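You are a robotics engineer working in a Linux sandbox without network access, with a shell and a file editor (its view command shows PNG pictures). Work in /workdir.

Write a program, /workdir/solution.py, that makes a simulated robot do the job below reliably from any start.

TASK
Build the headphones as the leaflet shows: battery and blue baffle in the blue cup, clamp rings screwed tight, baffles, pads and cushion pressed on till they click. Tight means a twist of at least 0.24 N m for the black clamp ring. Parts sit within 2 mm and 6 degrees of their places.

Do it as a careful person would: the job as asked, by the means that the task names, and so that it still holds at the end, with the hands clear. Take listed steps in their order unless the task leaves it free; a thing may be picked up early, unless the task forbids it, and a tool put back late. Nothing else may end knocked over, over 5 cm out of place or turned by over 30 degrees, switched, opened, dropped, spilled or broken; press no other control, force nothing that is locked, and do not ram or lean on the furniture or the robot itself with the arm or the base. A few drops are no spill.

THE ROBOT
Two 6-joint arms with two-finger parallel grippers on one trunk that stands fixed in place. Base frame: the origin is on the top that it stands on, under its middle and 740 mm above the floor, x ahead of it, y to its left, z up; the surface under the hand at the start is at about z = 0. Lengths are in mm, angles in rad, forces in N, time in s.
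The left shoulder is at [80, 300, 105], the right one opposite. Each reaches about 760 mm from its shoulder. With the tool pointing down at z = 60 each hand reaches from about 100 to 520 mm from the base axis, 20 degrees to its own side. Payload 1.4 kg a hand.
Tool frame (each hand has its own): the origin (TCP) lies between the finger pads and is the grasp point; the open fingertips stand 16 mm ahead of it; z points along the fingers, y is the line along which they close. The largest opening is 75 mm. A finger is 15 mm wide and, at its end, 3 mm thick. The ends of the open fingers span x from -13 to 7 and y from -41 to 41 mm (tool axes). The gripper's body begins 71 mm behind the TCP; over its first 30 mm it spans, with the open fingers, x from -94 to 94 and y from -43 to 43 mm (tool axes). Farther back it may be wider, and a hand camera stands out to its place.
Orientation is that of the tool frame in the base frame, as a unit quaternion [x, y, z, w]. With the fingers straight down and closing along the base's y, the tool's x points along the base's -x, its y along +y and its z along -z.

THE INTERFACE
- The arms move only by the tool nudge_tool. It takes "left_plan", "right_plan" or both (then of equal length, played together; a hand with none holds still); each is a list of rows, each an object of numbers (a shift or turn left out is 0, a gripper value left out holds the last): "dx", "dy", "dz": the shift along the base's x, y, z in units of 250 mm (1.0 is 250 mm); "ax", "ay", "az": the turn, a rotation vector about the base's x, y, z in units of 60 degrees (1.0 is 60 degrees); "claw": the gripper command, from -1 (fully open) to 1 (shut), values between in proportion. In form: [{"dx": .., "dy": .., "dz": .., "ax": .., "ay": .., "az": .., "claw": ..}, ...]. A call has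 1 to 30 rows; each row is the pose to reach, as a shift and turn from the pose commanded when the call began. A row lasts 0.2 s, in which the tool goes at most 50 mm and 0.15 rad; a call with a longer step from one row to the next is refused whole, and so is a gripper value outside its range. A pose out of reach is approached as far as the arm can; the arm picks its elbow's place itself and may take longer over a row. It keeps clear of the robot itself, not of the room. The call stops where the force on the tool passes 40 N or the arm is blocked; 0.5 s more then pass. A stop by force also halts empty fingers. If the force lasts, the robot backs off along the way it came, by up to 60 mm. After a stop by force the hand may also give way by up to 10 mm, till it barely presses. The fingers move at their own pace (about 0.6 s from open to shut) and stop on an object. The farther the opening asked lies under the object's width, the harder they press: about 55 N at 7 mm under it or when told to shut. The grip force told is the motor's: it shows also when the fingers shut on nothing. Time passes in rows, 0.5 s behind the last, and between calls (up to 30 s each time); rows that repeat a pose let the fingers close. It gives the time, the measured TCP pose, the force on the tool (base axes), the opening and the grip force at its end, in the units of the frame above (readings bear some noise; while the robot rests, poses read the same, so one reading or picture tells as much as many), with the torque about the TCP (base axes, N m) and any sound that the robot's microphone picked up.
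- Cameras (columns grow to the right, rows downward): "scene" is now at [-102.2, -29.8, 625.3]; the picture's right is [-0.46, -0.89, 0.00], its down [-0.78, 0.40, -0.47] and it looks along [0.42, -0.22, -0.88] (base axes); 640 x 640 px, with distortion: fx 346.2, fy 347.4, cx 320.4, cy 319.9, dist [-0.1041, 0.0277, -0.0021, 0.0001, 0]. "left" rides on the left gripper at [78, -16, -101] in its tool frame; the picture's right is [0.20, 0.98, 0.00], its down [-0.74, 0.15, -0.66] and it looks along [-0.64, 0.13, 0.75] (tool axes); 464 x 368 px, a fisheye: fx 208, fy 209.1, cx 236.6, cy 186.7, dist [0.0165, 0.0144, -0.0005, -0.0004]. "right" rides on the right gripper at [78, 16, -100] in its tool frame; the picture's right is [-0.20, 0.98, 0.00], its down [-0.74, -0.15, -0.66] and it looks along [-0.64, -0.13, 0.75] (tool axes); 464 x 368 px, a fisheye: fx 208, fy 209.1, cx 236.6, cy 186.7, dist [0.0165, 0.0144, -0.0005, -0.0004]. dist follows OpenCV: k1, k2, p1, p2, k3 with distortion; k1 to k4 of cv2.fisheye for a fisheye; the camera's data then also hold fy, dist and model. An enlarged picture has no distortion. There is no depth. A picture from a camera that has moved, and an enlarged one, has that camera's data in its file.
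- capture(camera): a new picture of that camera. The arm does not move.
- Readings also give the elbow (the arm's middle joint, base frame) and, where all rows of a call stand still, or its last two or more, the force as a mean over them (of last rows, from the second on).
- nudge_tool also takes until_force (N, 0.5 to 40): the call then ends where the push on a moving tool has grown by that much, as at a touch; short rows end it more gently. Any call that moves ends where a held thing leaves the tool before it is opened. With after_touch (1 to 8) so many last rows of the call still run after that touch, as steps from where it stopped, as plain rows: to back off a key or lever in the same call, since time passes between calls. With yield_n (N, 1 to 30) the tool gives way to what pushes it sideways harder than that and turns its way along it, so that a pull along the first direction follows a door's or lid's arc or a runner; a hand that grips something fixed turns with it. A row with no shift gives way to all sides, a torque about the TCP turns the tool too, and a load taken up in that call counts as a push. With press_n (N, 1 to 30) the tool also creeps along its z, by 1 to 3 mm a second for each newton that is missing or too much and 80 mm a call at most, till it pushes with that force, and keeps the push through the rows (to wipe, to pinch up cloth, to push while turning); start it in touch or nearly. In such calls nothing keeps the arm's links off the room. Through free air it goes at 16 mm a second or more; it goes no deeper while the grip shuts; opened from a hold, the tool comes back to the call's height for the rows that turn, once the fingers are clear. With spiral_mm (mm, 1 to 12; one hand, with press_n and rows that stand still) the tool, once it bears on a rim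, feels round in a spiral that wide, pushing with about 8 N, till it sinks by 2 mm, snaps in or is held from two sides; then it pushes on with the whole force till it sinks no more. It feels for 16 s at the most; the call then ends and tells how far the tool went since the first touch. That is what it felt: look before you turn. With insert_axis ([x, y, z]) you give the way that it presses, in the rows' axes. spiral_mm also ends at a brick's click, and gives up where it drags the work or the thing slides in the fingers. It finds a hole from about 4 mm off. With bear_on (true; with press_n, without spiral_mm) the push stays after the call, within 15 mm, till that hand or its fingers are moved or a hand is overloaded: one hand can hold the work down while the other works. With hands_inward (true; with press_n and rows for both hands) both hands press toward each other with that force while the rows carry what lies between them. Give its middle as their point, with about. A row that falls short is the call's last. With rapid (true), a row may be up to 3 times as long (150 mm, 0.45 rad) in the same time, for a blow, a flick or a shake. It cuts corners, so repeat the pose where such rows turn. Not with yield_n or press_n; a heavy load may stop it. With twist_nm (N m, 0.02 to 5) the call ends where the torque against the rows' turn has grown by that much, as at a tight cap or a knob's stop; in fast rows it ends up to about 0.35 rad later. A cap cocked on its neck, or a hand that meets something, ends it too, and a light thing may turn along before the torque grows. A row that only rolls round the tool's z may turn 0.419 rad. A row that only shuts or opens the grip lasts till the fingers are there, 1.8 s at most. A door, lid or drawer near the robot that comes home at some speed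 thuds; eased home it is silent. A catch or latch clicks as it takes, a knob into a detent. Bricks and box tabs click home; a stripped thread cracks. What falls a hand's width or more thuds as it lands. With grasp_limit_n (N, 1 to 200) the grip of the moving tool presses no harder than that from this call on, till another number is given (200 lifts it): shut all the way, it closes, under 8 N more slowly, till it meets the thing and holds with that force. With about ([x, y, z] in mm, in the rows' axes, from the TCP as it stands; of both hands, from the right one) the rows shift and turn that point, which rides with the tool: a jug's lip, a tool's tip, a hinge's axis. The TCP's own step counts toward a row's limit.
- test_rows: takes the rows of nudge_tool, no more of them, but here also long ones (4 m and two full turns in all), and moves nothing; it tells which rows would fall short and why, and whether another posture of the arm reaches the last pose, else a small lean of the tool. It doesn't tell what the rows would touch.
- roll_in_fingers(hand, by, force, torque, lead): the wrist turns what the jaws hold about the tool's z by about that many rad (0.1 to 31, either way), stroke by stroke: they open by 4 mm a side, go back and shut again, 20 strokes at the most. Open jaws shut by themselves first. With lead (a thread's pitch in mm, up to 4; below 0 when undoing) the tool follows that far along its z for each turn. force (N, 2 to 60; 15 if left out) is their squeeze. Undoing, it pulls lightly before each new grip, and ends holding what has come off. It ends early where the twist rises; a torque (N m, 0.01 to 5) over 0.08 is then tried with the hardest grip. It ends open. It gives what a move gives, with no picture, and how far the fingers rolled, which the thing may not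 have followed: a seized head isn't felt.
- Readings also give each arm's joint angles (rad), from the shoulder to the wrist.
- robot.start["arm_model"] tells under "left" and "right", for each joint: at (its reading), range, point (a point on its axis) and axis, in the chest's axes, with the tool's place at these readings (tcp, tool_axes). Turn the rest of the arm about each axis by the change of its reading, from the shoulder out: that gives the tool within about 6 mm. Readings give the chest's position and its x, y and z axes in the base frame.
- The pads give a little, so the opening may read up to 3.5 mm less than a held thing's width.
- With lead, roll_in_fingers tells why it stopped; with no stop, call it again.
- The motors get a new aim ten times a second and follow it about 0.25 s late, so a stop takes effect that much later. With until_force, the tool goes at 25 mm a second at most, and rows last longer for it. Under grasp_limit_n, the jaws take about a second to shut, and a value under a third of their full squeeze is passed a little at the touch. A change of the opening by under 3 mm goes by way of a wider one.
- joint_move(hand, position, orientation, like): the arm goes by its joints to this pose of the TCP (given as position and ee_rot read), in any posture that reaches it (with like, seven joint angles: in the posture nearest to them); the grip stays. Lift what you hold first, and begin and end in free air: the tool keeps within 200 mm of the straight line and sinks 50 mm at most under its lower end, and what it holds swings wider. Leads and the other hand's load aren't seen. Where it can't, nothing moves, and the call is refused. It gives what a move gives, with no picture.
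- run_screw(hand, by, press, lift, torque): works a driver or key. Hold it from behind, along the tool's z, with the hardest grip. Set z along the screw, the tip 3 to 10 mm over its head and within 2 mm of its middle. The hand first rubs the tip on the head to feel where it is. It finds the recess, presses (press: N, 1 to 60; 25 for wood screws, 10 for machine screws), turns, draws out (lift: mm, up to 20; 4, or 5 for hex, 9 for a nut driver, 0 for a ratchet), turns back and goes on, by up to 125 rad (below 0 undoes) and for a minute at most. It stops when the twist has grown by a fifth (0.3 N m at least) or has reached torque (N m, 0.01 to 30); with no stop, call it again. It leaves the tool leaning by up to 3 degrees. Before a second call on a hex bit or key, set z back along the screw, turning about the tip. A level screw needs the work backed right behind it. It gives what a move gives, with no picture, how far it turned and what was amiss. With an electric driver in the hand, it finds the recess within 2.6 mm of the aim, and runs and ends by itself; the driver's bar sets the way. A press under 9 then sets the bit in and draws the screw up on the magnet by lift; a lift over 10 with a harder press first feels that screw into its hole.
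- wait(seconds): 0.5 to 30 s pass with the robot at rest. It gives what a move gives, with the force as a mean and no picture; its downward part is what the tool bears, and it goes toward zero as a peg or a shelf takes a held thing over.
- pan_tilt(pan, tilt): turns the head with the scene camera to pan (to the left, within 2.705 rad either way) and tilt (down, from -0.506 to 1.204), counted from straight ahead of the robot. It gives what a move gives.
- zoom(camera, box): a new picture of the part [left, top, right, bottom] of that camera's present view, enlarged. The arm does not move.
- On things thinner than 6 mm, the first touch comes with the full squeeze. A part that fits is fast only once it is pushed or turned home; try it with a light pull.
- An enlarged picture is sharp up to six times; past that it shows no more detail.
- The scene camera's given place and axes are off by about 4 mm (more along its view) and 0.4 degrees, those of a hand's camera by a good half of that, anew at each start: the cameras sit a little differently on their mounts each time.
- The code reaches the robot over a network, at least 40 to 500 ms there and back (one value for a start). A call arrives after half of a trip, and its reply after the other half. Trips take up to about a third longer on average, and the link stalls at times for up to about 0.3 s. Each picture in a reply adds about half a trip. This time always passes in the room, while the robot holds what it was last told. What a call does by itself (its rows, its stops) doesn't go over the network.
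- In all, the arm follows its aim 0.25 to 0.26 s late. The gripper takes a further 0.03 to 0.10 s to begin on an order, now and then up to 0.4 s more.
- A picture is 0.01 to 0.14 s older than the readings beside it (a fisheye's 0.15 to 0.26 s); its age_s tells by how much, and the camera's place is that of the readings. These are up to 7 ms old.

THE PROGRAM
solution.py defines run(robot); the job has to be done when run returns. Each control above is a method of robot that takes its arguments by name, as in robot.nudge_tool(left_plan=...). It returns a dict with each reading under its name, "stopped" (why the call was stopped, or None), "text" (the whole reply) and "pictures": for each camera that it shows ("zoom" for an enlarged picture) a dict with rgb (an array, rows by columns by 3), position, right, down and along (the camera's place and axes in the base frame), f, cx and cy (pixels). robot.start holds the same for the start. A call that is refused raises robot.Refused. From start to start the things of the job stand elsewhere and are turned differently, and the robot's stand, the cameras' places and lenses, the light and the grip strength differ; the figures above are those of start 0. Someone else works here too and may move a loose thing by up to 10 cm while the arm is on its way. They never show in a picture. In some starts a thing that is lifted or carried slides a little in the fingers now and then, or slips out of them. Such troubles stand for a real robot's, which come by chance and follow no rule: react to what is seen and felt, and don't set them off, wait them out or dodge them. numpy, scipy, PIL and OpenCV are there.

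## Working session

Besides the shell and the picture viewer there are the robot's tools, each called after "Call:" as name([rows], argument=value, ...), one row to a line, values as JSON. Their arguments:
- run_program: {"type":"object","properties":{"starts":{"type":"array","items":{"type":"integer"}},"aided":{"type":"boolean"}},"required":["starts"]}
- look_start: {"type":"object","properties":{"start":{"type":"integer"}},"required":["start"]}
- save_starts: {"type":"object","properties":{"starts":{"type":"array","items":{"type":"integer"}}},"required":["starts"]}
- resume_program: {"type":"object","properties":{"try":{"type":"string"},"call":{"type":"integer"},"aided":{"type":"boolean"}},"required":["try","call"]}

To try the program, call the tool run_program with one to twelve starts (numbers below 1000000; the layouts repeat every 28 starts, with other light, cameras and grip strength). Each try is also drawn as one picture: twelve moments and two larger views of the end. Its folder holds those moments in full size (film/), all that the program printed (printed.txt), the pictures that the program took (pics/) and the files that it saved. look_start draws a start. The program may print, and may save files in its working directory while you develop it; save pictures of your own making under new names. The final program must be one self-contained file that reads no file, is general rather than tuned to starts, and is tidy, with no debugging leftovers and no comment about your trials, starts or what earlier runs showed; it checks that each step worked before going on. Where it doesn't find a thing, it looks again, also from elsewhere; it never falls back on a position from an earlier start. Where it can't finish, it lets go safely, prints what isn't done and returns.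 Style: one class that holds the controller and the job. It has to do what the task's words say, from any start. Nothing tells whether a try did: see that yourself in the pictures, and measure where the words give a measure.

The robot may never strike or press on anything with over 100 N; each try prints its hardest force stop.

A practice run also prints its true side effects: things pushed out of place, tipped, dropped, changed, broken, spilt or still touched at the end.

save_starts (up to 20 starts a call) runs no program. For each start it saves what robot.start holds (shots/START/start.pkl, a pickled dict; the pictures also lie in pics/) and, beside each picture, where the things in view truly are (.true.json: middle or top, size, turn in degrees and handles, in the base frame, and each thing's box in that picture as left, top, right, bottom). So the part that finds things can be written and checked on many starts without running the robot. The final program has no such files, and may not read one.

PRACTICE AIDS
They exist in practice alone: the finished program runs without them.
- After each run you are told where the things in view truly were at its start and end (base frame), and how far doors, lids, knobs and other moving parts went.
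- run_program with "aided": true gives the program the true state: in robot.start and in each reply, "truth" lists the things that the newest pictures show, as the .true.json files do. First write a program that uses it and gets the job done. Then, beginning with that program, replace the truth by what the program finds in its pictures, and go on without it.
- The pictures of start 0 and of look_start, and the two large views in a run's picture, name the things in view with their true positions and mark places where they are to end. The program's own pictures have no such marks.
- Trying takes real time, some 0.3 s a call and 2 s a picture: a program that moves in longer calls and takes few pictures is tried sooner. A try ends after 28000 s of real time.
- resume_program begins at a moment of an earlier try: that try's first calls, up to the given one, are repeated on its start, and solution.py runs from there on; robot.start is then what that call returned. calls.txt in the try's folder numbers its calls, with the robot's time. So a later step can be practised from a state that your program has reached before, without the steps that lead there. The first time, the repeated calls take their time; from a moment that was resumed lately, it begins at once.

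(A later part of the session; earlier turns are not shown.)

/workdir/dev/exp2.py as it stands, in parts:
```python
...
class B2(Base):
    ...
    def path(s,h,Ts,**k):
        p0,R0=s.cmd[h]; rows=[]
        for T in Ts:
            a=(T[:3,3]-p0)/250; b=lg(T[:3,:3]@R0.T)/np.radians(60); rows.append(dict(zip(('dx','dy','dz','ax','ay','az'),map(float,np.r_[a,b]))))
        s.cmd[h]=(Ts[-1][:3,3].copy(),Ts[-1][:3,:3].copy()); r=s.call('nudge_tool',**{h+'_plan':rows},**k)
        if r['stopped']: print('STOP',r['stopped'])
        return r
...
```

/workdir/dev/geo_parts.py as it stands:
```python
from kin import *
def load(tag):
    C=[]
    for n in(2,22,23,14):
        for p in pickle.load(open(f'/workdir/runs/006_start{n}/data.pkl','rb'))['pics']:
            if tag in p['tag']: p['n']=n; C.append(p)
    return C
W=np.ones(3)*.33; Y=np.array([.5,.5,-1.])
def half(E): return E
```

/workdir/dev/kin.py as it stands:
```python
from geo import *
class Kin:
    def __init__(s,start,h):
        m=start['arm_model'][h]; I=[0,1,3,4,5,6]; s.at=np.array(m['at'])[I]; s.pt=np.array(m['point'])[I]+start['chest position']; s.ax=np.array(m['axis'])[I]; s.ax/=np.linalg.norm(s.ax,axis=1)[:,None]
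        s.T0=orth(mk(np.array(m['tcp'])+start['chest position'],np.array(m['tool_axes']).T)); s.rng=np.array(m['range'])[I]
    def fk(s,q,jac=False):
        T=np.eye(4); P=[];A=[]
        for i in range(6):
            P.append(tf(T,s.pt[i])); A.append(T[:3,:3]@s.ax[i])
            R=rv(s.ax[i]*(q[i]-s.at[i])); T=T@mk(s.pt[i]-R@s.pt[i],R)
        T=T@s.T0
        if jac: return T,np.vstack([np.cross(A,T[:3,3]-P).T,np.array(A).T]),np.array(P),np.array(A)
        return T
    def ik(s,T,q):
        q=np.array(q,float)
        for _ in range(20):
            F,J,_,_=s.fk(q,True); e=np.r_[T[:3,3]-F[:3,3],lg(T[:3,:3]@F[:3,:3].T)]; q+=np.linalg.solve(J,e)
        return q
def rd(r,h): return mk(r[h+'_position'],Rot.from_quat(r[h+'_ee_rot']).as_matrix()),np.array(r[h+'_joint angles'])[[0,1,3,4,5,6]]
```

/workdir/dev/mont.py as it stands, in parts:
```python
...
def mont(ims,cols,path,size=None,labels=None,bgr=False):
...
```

View /workdir/start0/pics/000_scene.png

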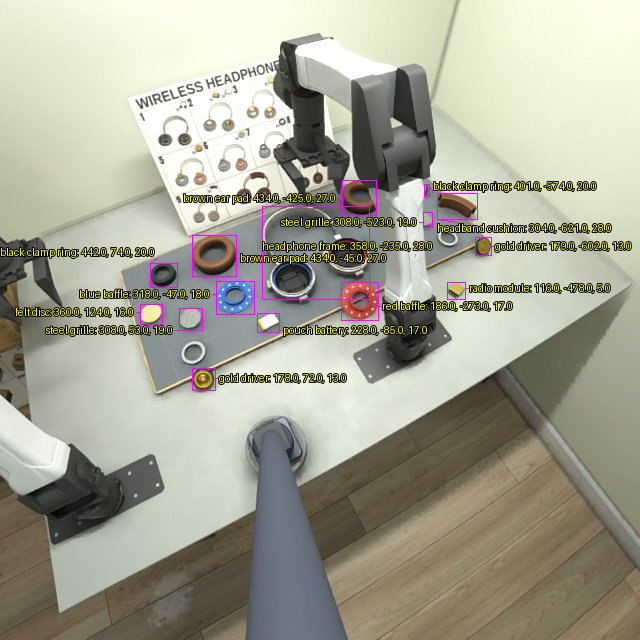

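```bash
cd /workdir/dev && cat > /tmp/a.py <<'E'
import sys; sys.path.insert(0,'/workdir/dev')
from geo_parts import *
C=load('cushion'); print([(c['n'],c['tag'],c['P']) for c in C])
mont([c['rgb'] for c in C],4,'/tmp/m.png',size=400,labels=[c['n'] for c in C])
C=load('battery')+load('module'); print([(c['n'],c['tag'],c['P']) for c in C])
mont([c['rgb'] for c in C],6,'/tmp/m2.png',size=300,labels=[c['n'] for c in C])
E
python3 /tmp/a.py; cat exp2.py; cat ../shots/0/pics/*scene*.true.json | head -50; ls ../shots/0 ../shots/0/pics
```

```text
[(2, 'headband cushion', array([ 332., -354.,   20.])), (2, 'headband cushion', array([ 332., -354.,   20.])), (2, 'headband cushion', array([ 332., -354.,   20.])), (2, 'headband cushion', array([ 332., -354.,   20.])), (22, 'headband cushion', array([ 368., -326.,   28.])), (22, 'headband cushion', array([ 368., -326.,   28.])), (22, 'headband cushion', array([ 368., -326.,   28.])), (22, 'headband cushion', array([ 368., -326.,   28.])), (23, 'headband cushion', array([ 482., -420.,   28.])), (23, 'headband cushion', array([ 482., -420.,   28.])), (14, 'headband cushion', array([ 375., -352.,   21.])), (14, 'headband cushion', array([ 375., -352.,   21.])), (14, 'headband cushion', array([ 375., -352.,   21.])), (14, 'headband cushion', array([ 375., -352.,   21.]))]
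[(23, 'pouch battery', array([228., 115.,  17.])), (23, 'pouch battery', array([228., 115.,  17.])), (23, 'pouch battery', array([228., 115.,  17.])), (23, 'pouch battery', array([228., 115.,  17.])), (2, 'radio module', array([ 376., -297.,   17.])), (2, 'radio module', array([ 376., -297.,   17.])), (2, 'radio module', array([ 376., -297.,   17.])), (2, 'radio module', array([ 376., -297.,   17.]))]
from kin import *
import os
class B2(Base):
    def __init__(s,robot):
        super().__init__(robot); s.K={h:Kin(robot.start,h) for h in('left','right')}
    def q(s,h): return s.K[h].ik(*rd(s.r,h))
    def ok(s,h,p,R):
        try: q=s.K[h].ik(mk(p,R),[s.q(h)[0],.4,1.4,1.3,1.57,0])
        except Exception: return False
        return np.abs(s.K[h].fk(q)-mk(p,R)).max()<.1 and (q>s.K[h].rng[:,0]+.05).all() and (q<s.K[h].rng[:,1]-.05).all()
    def zoomon(s,h,P,half,tag):
        c=s.robot.start['pictures'][h] if h=='scene' else handcam(s.robot.start,h,*s.pose(h)); u=project(c,P); w=half*c['f']/np.linalg.norm(P-c['position']); H,W=c['rgb'].shape[:2]
        return s.shot(h,[max(0,u[0]-w),max(0,u[1]-w),min(W,u[0]+w),min(H,u[1]+w)],tag)
    def path(s,h,Ts,**k):
        p0,R0=s.cmd[h]; rows=[]
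        for T in Ts:
            a=(T[:3,3]-p0)/250; b=lg(T[:3,:3]@R0.T)/np.radians(60); rows.append(dict(zip(('dx','dy','dz','ax','ay','az'),map(float,np.r_[a,b]))))
        s.cmd[h]=(Ts[-1][:3,3].copy(),Ts[-1][:3,:3].copy()); r=s.call('nudge_tool',**{h+'_plan':rows},**k)
        if r['stopped']: print('STOP',r['stopped'])
        return r
def parts(b):
    T=b.robot.start['truth']; F=np.array((b.find('frame')+b.find('board'))[0]['centre']); F[0]=358; F[2]=28
    for h,sg in(('left',1),('right',-1)):
        base=np.array([60,sg*300,0]); home=b.cmd[h]
        b.go(h,[330,sg*300,110],down())
        todo=[]
        for name,half in [('battery',40),('module',40),('felt',42),('driver',40),('grille',42),('baffle',58),('ring',46),('pad',68),('cushion',68)]:
            for t in T:
                P=np.array(t['centre'])
                if name in t['name'] and (not t['tilt'] or name=='cushion') and 190<np.linalg.norm((P-base)[:2])<440 and sg*(P[1]-F[1])>0: todo.append((t['name'],half,P))
        if sg*F[1]>=0: todo.append(('band',85,F+[75,0,0]))
        for name,half,P in todo:
            az=np.arctan2(*(P-base)[1::-1])
            for yaw,dz,pitch in[(-1.2,50,0),(0,50,.25),(1.2,55,0),(0,75,0)]:
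                R=down(az+yaw,pitch); p=P+[0,0,dz]+R@[-(dz-40)*.4-10,0,0]
                if not b.ok(h,p,R): continue
                if np.linalg.norm(b.cmd[h][0]-p)>70 and b.ok(h,[p[0],p[1],95],R): b.go(h,[p[0],p[1],95],R)
                b.go(h,p,R); c=b.zoomon(h,P,half,name); c['P']=P
        b.go(h,[330,sg*300,110],down()); b.go(h,[250,sg*420,130],down(sg*.5))
def fingers(b):
    for h,sg in(('left',1),('right',-1)):
        b.go(h,[270,sg*150,190],down(-sg*.5))
        for yaw,pitch in[(0,0),(1.2,0),(-1.2,0),(0,.7),(1.5,.7),(-1.5,.7)]:
            R=rv([0,0,-sg*.5])@rv([0,-pitch,0])@down(yaw); p=np.array([250+pitch*100,sg*(180-pitch*60),170])
            if b.ok(h,p,R): b.go(h,p,R); b.zoomon('scene',p-R[:,2]*35,110,'side'+h)
        b.go(h,[130,sg*70,120],down(-sg*1.2))
        for claw in(-1,-.5,0,.5,1):
            b.go(h,b.cmd[h][0],claw=claw); b.shot(h,[150,110,330,250],'tips')
        b.go(h,b.cmd[h][0],claw=-1)
        b.go(h,[330,sg*300,110],down())
    h='left'
    for az in(0,-1.2,1.2):
      for r_ in(90,110,130,150,170):
        out=[]
        for yaw in(0,.9,1.5,-1.5,2.0):
            R=down(az+yaw); p=np.array([60+r_*np.cos(az),300+r_*np.sin(az),20]); p0,R0=b.cmd[h]
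            T1=mk([60+250*np.cos(az),300+250*np.sin(az),100],down(az)); rows=[]
            for T in(T1,mk(p+[0,0,70],R),mk(p,R)):
                a=(T[:3,3]-p0)/250; w=lg(T[:3,:3]@R0.T)/np.radians(60); rows.append(dict(zip(('dx','dy','dz','ax','ay','az'),map(float,np.r_[a,w]))))
            try: t=b.robot.test_rows(left_plan=rows)['text']
            except Exception as e: t=str(e)
            out.append(t.replace('left hand would fall short: ','')[:150])
        print(az,r_,out,file=open('reach.txt','a'))
def ctrl(b):
    h='left'; K=b.K[h]; rng=np.random.default_rng(0); F=np.array(b.find('frame')[0]['centre'])
    spot=F+[-10,0,0]; spot[2]=0
    b.go(h,spot+[0,0,90],down(-.6),claw=1); b.go(h,spot+[0,0,70])
    for mode in('same','dither','slow'):
        for k in range(8):
            T=mk(spot+[0,0,70]+rng.uniform(-2,2,3),down(-.6)); q=K.ik(T,b.q(h)); d=np.array([.015,.03,.035,-.03,.025,.03])
            if mode=='same': Ts=[K.fk(q-d*a) for a in(1,1,.5,0)]
            elif mode=='slow': Ts=[K.fk(q-d*a) for a in(1,1,.75,.5,.3,.15,0)]
            else: Ts=[K.fk(q+d*a) for a in(-1,.8,-.6,.45,-.3,.2,-.1,0)]
            b.path(h,Ts); b.log[-1]['mode']=mode
    for yaw in(-.6,.8):
        b.go(h,spot+[0,0,50],down(yaw))
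        for z in(40,34,30,27,24,21,18,15,12,15,18,21,24,27,34):
            p0,R0=b.cmd[h]; b.path(h,[mk(spot+[0,0,z],down(yaw))]*4); b.log[-1]['mode']='press'
            if b.r['stopped']: print(b.r['text']); break
    b.go(h,spot+[0,0,50],down(-.6))
    r=b.go(h,spot+[0,0,10],speed=5,until_force=4); print(r['text']); b.log[-1]['mode']='uf'
    b.call('nudge_tool',left_plan=[{}]*5,press_n=15); print(b.r['text']); b.log[-1]['mode']='pn'
    b.call('nudge_tool',left_plan=[{'dz':.08}]); b.log[-1]['mode']='up'
def side(b):
    b.go('left',[300,150,100],down())
    R=rv([0,0,1.3])@down(0,.6)
    b.go('right',[300,-200,120],down(.4)); b.go('right',[270,-110,130],R)
    for yaw in(0,-.25,-1.57):
        b.go('left',[290,30,100],down(yaw)); b.zoomon('right',np.array([290,30,130.]),80,'side'); b.shot('right',None,'sidefull')
    b.go('left',[290,30,100],down(-1.57),claw=1); b.zoomon('right',np.array([290,30,130.]),80,'side')
def run(robot):
    b=B2(robot); n=int(os.getcwd().split('start')[-1])
    try: {7:side,4:ctrl}.get(n,parts)(b)
    finally: b.save()
{"time_s": 0.0, "things": [{"name": "pouch battery", "centre": [228.0, -85.0, 17.0], "size": [36.0, 26.0, 9.0], "yaw": -86.0, "tilt": 0, "foot_top_z": [12.0, 21.0], "box": [257, 313, 279, 332]}, {"name": "radio module", "centre": [116.0, -478.0, 5.0], "size": [36.0, 26.0, 9.0], "yaw": -71.0, "tilt": 0, "foot_top_z": [0.0, 9.0], "box": [447, 282, 465, 299]}, {"name": "felt disc", "centre": [360.0, 124.0, 16.0], "size": [44.0, 43.0, 8.0], "yaw": 75.0, "tilt": 0, "foot_top_z": [12.0, 20.0], "box": [140, 304, 162, 324]}, {"name": "gold driver", "centre": [178.0, 72.0, 13.0], "size": [40.0, 40.0, 16.0], "yaw": -75.0, "tilt": 40, "foot_top_z": [-10.0, 35.0], "box": [192, 368, 215, 390]}, {"name": "steel grille", "centre": [308.0, 53.0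, 19.0], "size": [45.0, 45.0, 6.0], "yaw": -90.0, "tilt": 0, "foot_top_z": [16.0, 22.0], "box": [179, 308, 202, 330]}, {"name": "felt disc", "centre": [483.0, -510.0, 16.0], "size": [44.0, 43.0, 8.0], "yaw": 173.0, "tilt": 0, "foot_top_z": [12.0, 20.0]}, {"name": "gold driver", "centre": [179.0, -602.0, 13.0], "size": [40.0, 40.0, 16.0], "yaw": 138.0, "tilt": 43, "foot_top_z": [-11.0, 38.0], "box": [475, 237, 491, 255]}, {"name": "steel grille", "centre": [308.0, -523.0, 19.0], "size": [45.0, 45.0, 6.0], "yaw": -90.0, "tilt": 0, "foot_top_z": [16.0, 22.0], "box": [423, 212, 432, 227]}, {"name": "blue baffle", "centre": [318.0, -47.0, 18.0], "size": [80.0, 80.0, 11.0], "yaw": -90.0, "tilt": 0, "foot_top_z": [12.0, 23.0], "box": [216, 281, 254, 314]}, {"name": "black clamp ring", "centre": [442.0, 74.0, 20.0], "size": [54.0, 53.0, 15.0], "yaw": -153.0, "tilt": 0, "foot_top_z": [12.0, 27.0], "box": [150, 263, 177, 287]}, {"name": "brown ear pad", "centre": [434.0, -45.0, 27.0], "size": [95.0, 93.0, 29.0], "yaw": -90.0, "tilt": 0, "foot_top_z": [12.0, 41.0], "box": [192, 235, 236, 276]}, {"name": "red baffle", "centre": [186.0, -273.0, 17.0], "size": [80.0, 80.0, 11.0], "yaw": 89.0, "tilt": 17, "foot_top_z": [0.0, 34.0], "box": [341, 282, 378, 320]}, {"name": "black clamp ring", "centre": [401.0, -574.0, 20.0], "size": [54.0, 53.0, 15.0], "yaw": 81.0, "tilt": 0, "foot_top_z": [12.0, 27.0], "box": [424, 184, 429, 196]}, {"name": "brown ear pad", "centre": [434.0, -425.0, 27.0], "size": [95.0, 93.0, 29.0], "yaw": -90.0, "tilt": 0, "foot_top_z": [12.0, 41.0], "box": [342, 180, 376, 215]}, {"name": "headband cushion", "centre": [304.0, -621.0, 28.0], "size": [96.0, 31.0, 31.0], "yaw": -147.0, "tilt": 0, "foot_top_z": [12.0, 43.0], "box": [437, 193, 477, 219]}, {"name": "headphone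 frame", "centre": [358.0, -235.0, 28.0], "size": [224.0, 232.0, 31.0], "yaw": -90.0, "tilt": 0, "foot_top_z": [12.0, 43.0], "box": [262, 206, 369, 299]}]}../shots/0:
pics
start.pkl

../shots/0/pics:
000_left.json
000_left.png
000_left.true.json
000_right.json
000_right.png
000_right.true.json
000_scene.json
000_scene.png
000_scene.true.json
```

View /tmp/m.png

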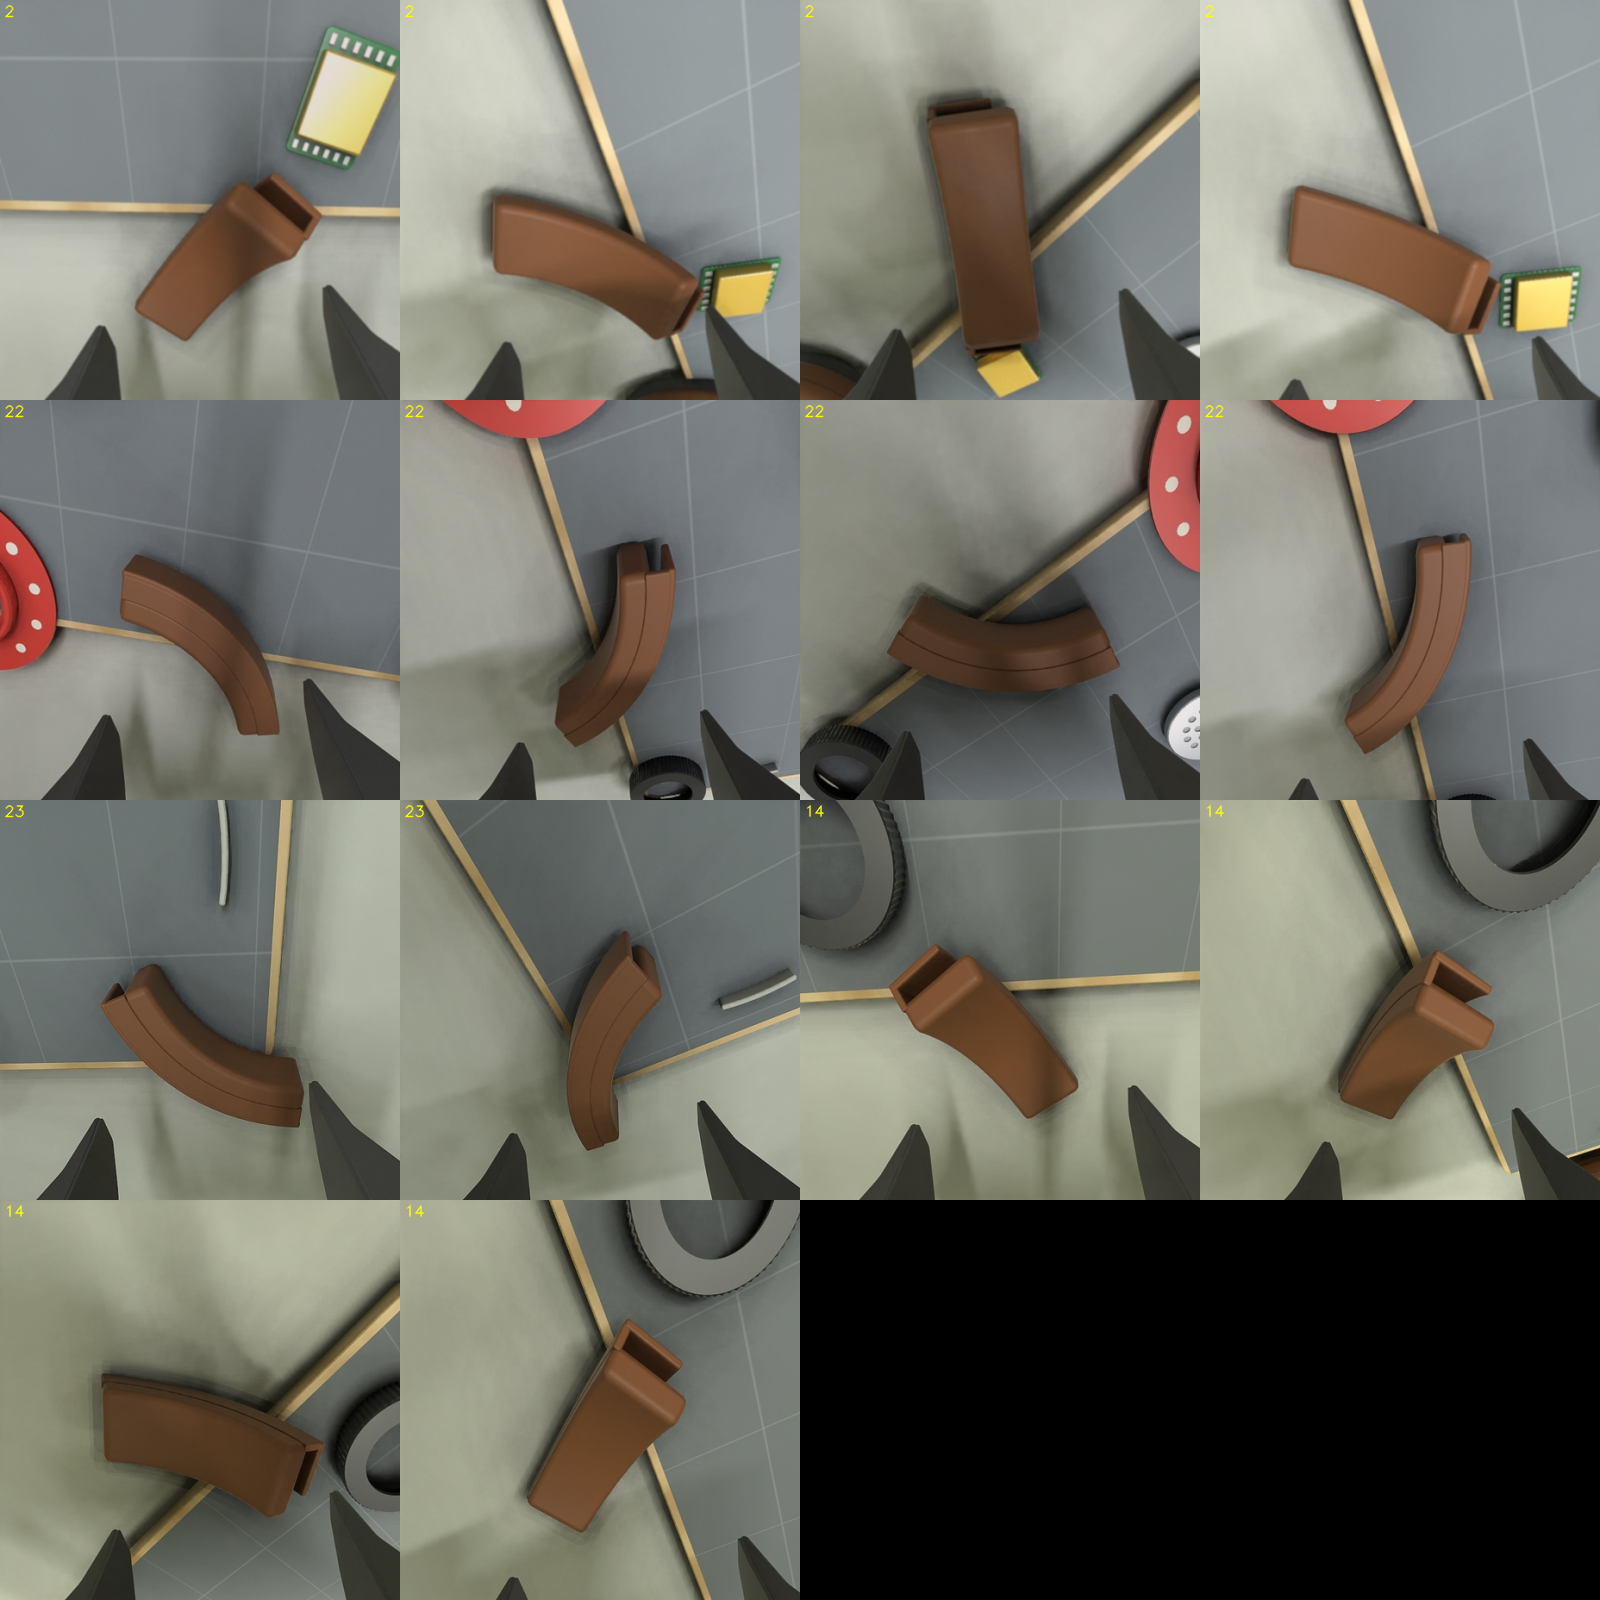

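View /tmp/m2.png

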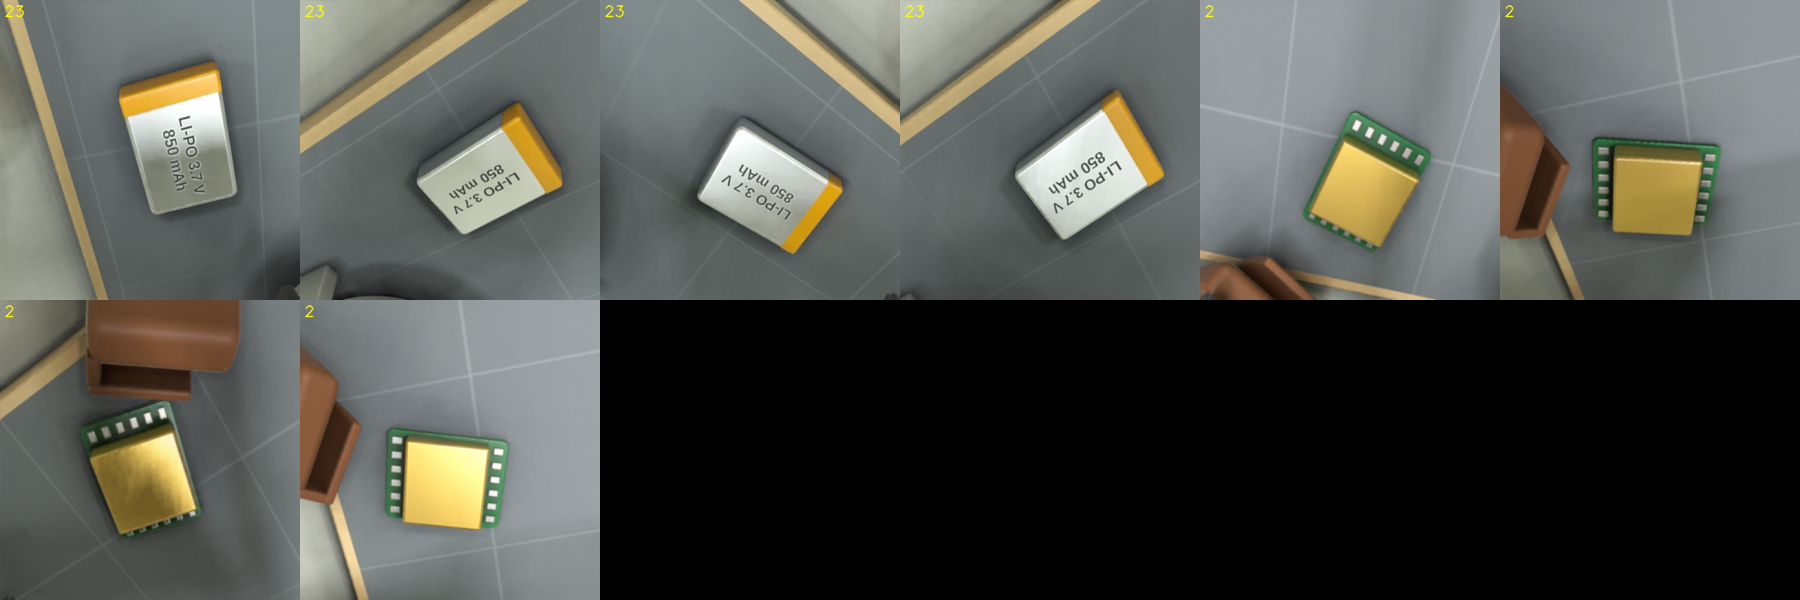

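```bash
cd /workdir/dev
cat > /tmp/a.py <<'E'
import sys; sys.path.insert(0,'/workdir/dev')
from geo_parts import *
C=load('pad'); print(len(C))
mont([c['rgb'][::-1,::-1] for c in C[:6]],3,'/tmp/m.png',labels=[c['n'] for c in C])
C=load('cushion')
def crop(c,x,y,w): return cv2.resize(c['rgb'][y-w:y+w,x-w:x+w][::-1,::-1],(464,464),interpolation=cv2.INTER_CUBIC)
mont([crop(C[5],285,190,70),crop(C[9],265,200,70),crop(C[11],300,240,80),crop(C[13],275,190,80),crop(C[2],205,140,80),crop(C[8],150,215,70)],3,'/tmp/m2.png')
E
python3 /tmp/a.py
```

```text
21
```

View /tmp/m.png

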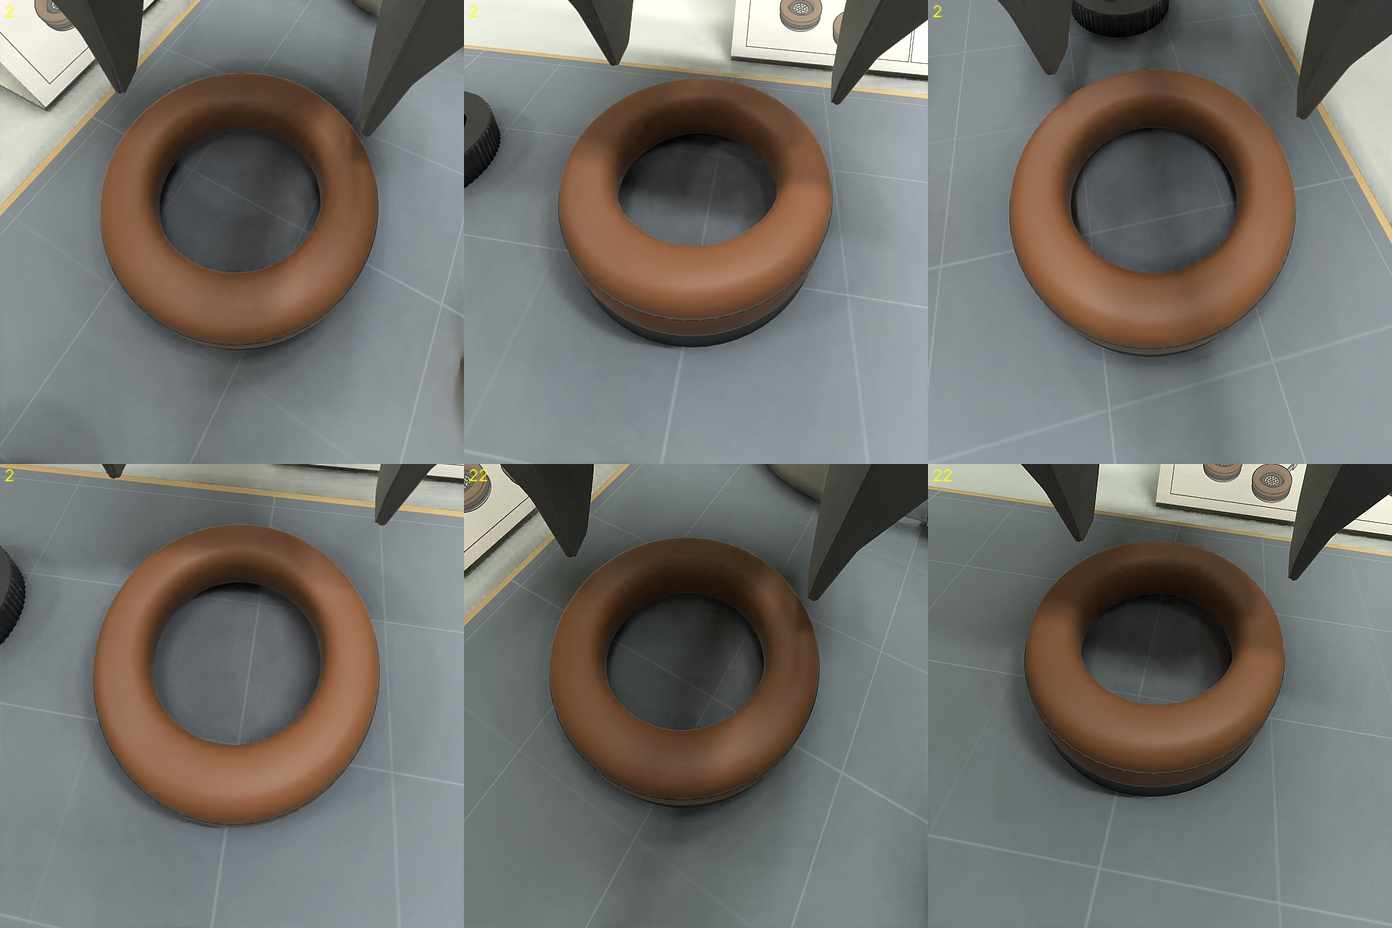

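View /tmp/m2.png

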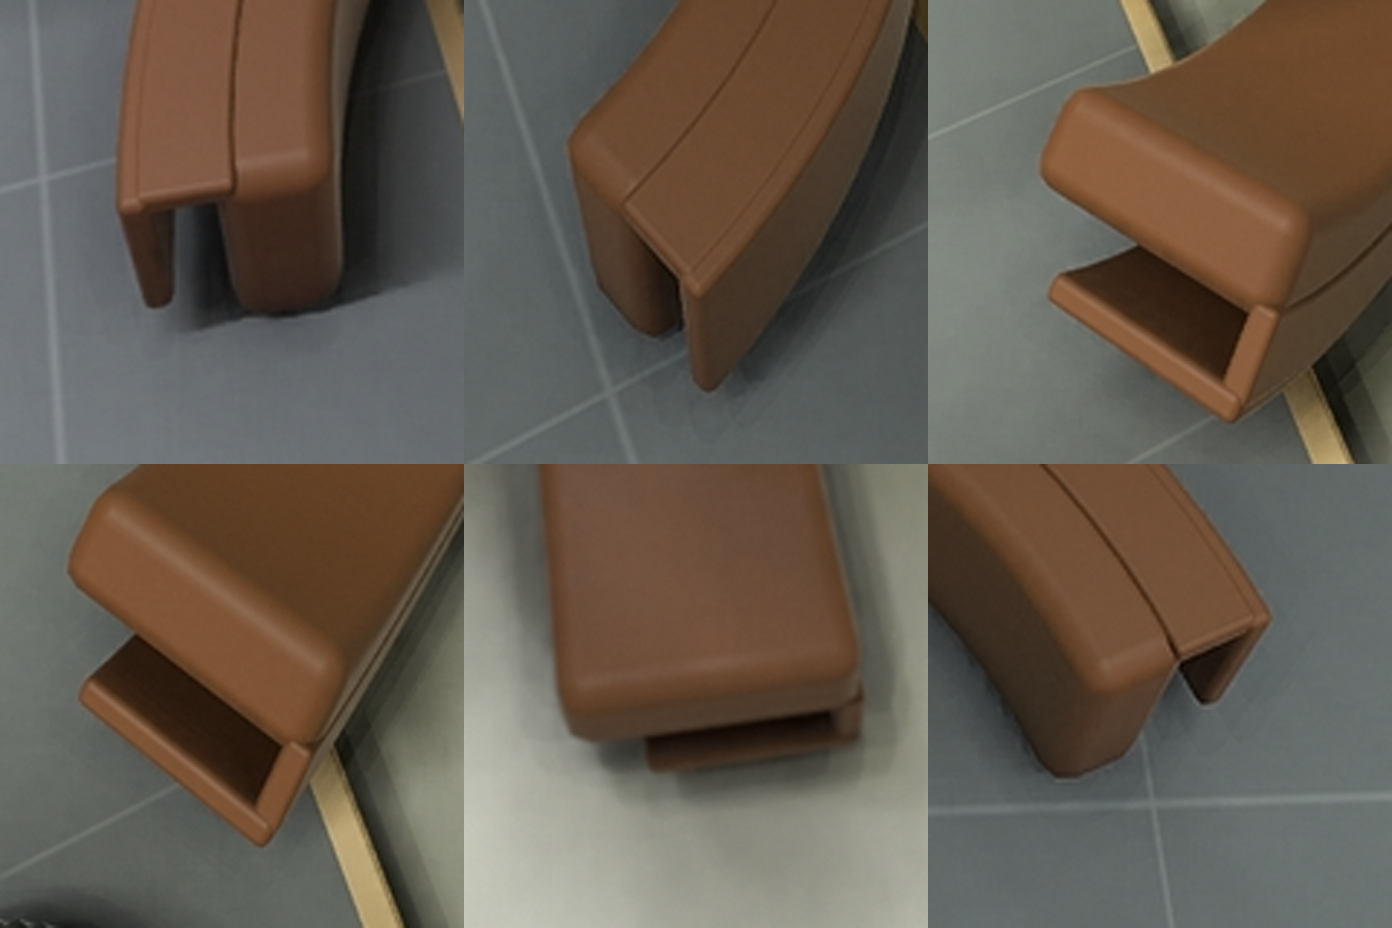

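```bash
cd /workdir/dev && cat > /tmp/a.py <<'E'
import sys; sys.path.insert(0,'/workdir/dev')
from geo_parts import *
C=pickle.load(open('cups.pkl','rb')); print(len(C),C[0].keys(),[c['tag'] for c in C])
ims=[c['rgb'][::-1,::-1] for c in C[:3]]+[load('band')[1]['rgb'][::-1,::-1]]
for n in('felt','driver','grille','baffle','ring'):
    C=load(n); ims.append(C[1]['rgb'][::-1,::-1])
ims.append(load('driver')[-3]['rgb'][::-1,::-1]);ims.append(load('ring')[-3]['rgb'][::-1,::-1]);ims.append(load('battery')[1]['rgb'][::-1,::-1])
mont(ims,4,'/tmp/m.png')
E
python3 /tmp/a.py
```

```text
26 dict_keys(['position', 'right', 'down', 'along', 'f', 'cx', 'cy', 'age_s', 'rgb', 'tag', 'cam', 'box', 'i', 'read', 'cmd', 'truth', 'T', 's', 'T0', 'true', 'tool']) ['cupz', 'cupz', 'cupz', 'cupz', 'cupz', 'cupz', 'cupz', 'cupz', 'cupz', 'cupz', 'cupz', 'cup2z', 'cup2z', 'cupz', 'cupz', 'cupz', 'cupz', 'cupz', 'cupz', 'cupz', 'cupz', 'cupz', 'cupz', 'cupz', 'cup2z', 'cup2z']
```

View /tmp/m.png

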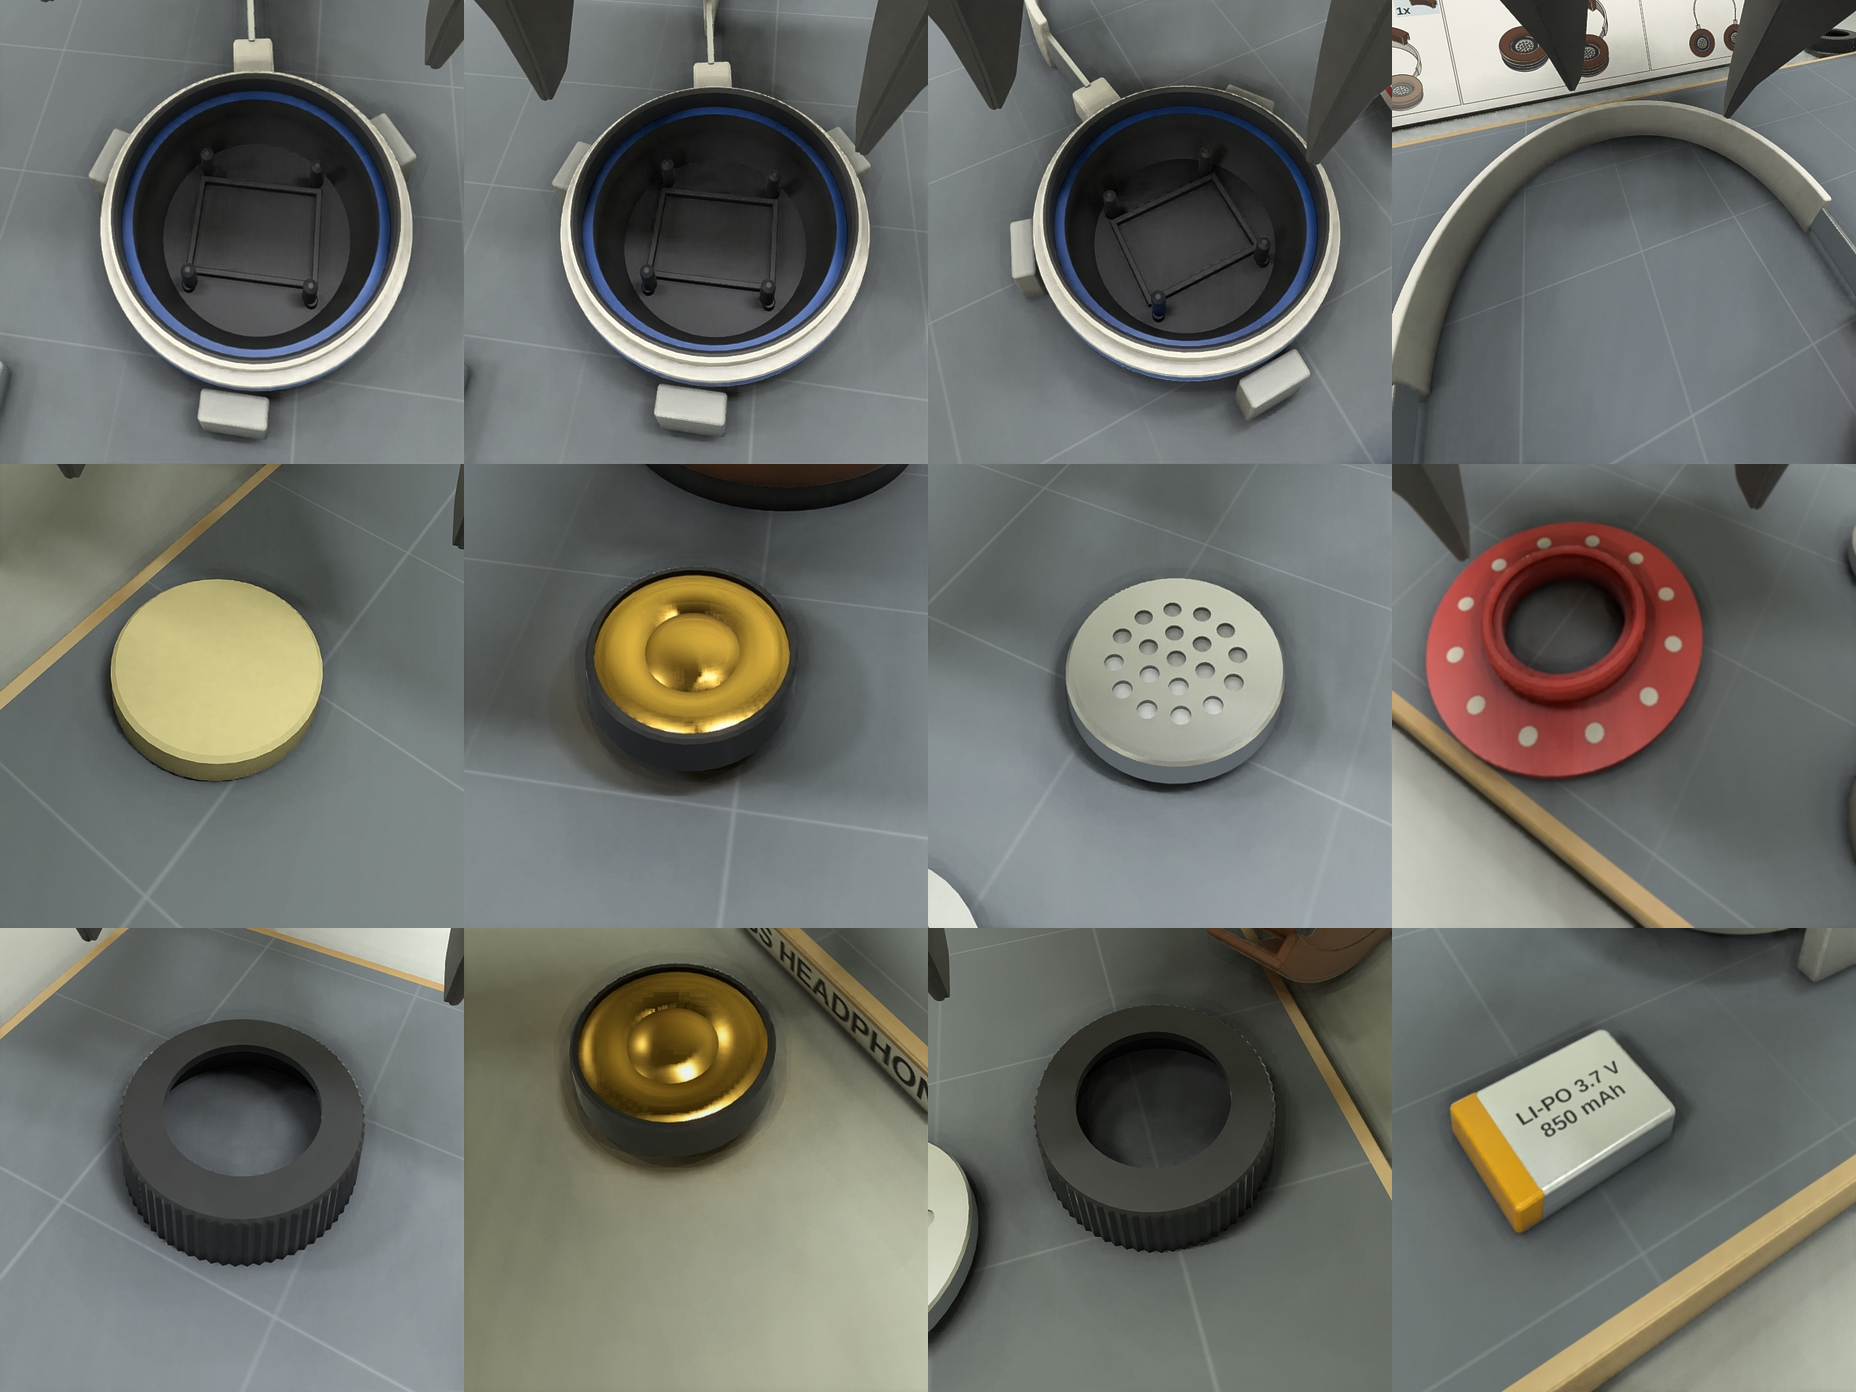

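```bash
cd /workdir/dev && cat > /tmp/a.py <<'E'
import sys; sys.path.insert(0,'/workdir/dev')
from geo_parts import *
P=pickle.load(open('../runs/006_start7/data.pkl','rb'))['pics']
C=[p for p in P if p['tag']=='tips']; print([(c['cam'],c['read'][c['cam']+'_grip_width'],c['rgb'].shape,c['f']) for c in C])
g=lambda im:(255*(im/255.)**.6).astype(np.uint8)
ims=[g(C[i]['rgb'][::-1,::-1]) for i in(0,2,4,5,7,9)]
P=pickle.load(open('../runs/007_start7/data.pkl','rb'))['pics']
ims+=[g(p['rgb'][::-1,::-1]) for p in P if p['tag']=='side'][:3]
mont([cv2.resize(i,None,fx=1.3,fy=1.3,interpolation=cv2.INTER_CUBIC) for i in ims],3,'/tmp/m.png')
E
python3 /tmp/a.py
```

```text
[('left', 75.1, (464, 464, 3), 481.1), ('left', 56.2, (464, 464, 3), 481.1), ('left', 37.9, (464, 464, 3), 481.1), ('left', 19.0, (464, 464, 3), 481.1), ('left', 0.0, (464, 464, 3), 481.1), ('right', 74.8, (464, 464, 3), 481.1), ('right', 56.1, (464, 464, 3), 481.1), ('right', 38.1, (464, 464, 3), 481.1), ('right', 19.2, (464, 464, 3), 481.1), ('right', 0.0, (464, 464, 3), 481.1)]
```

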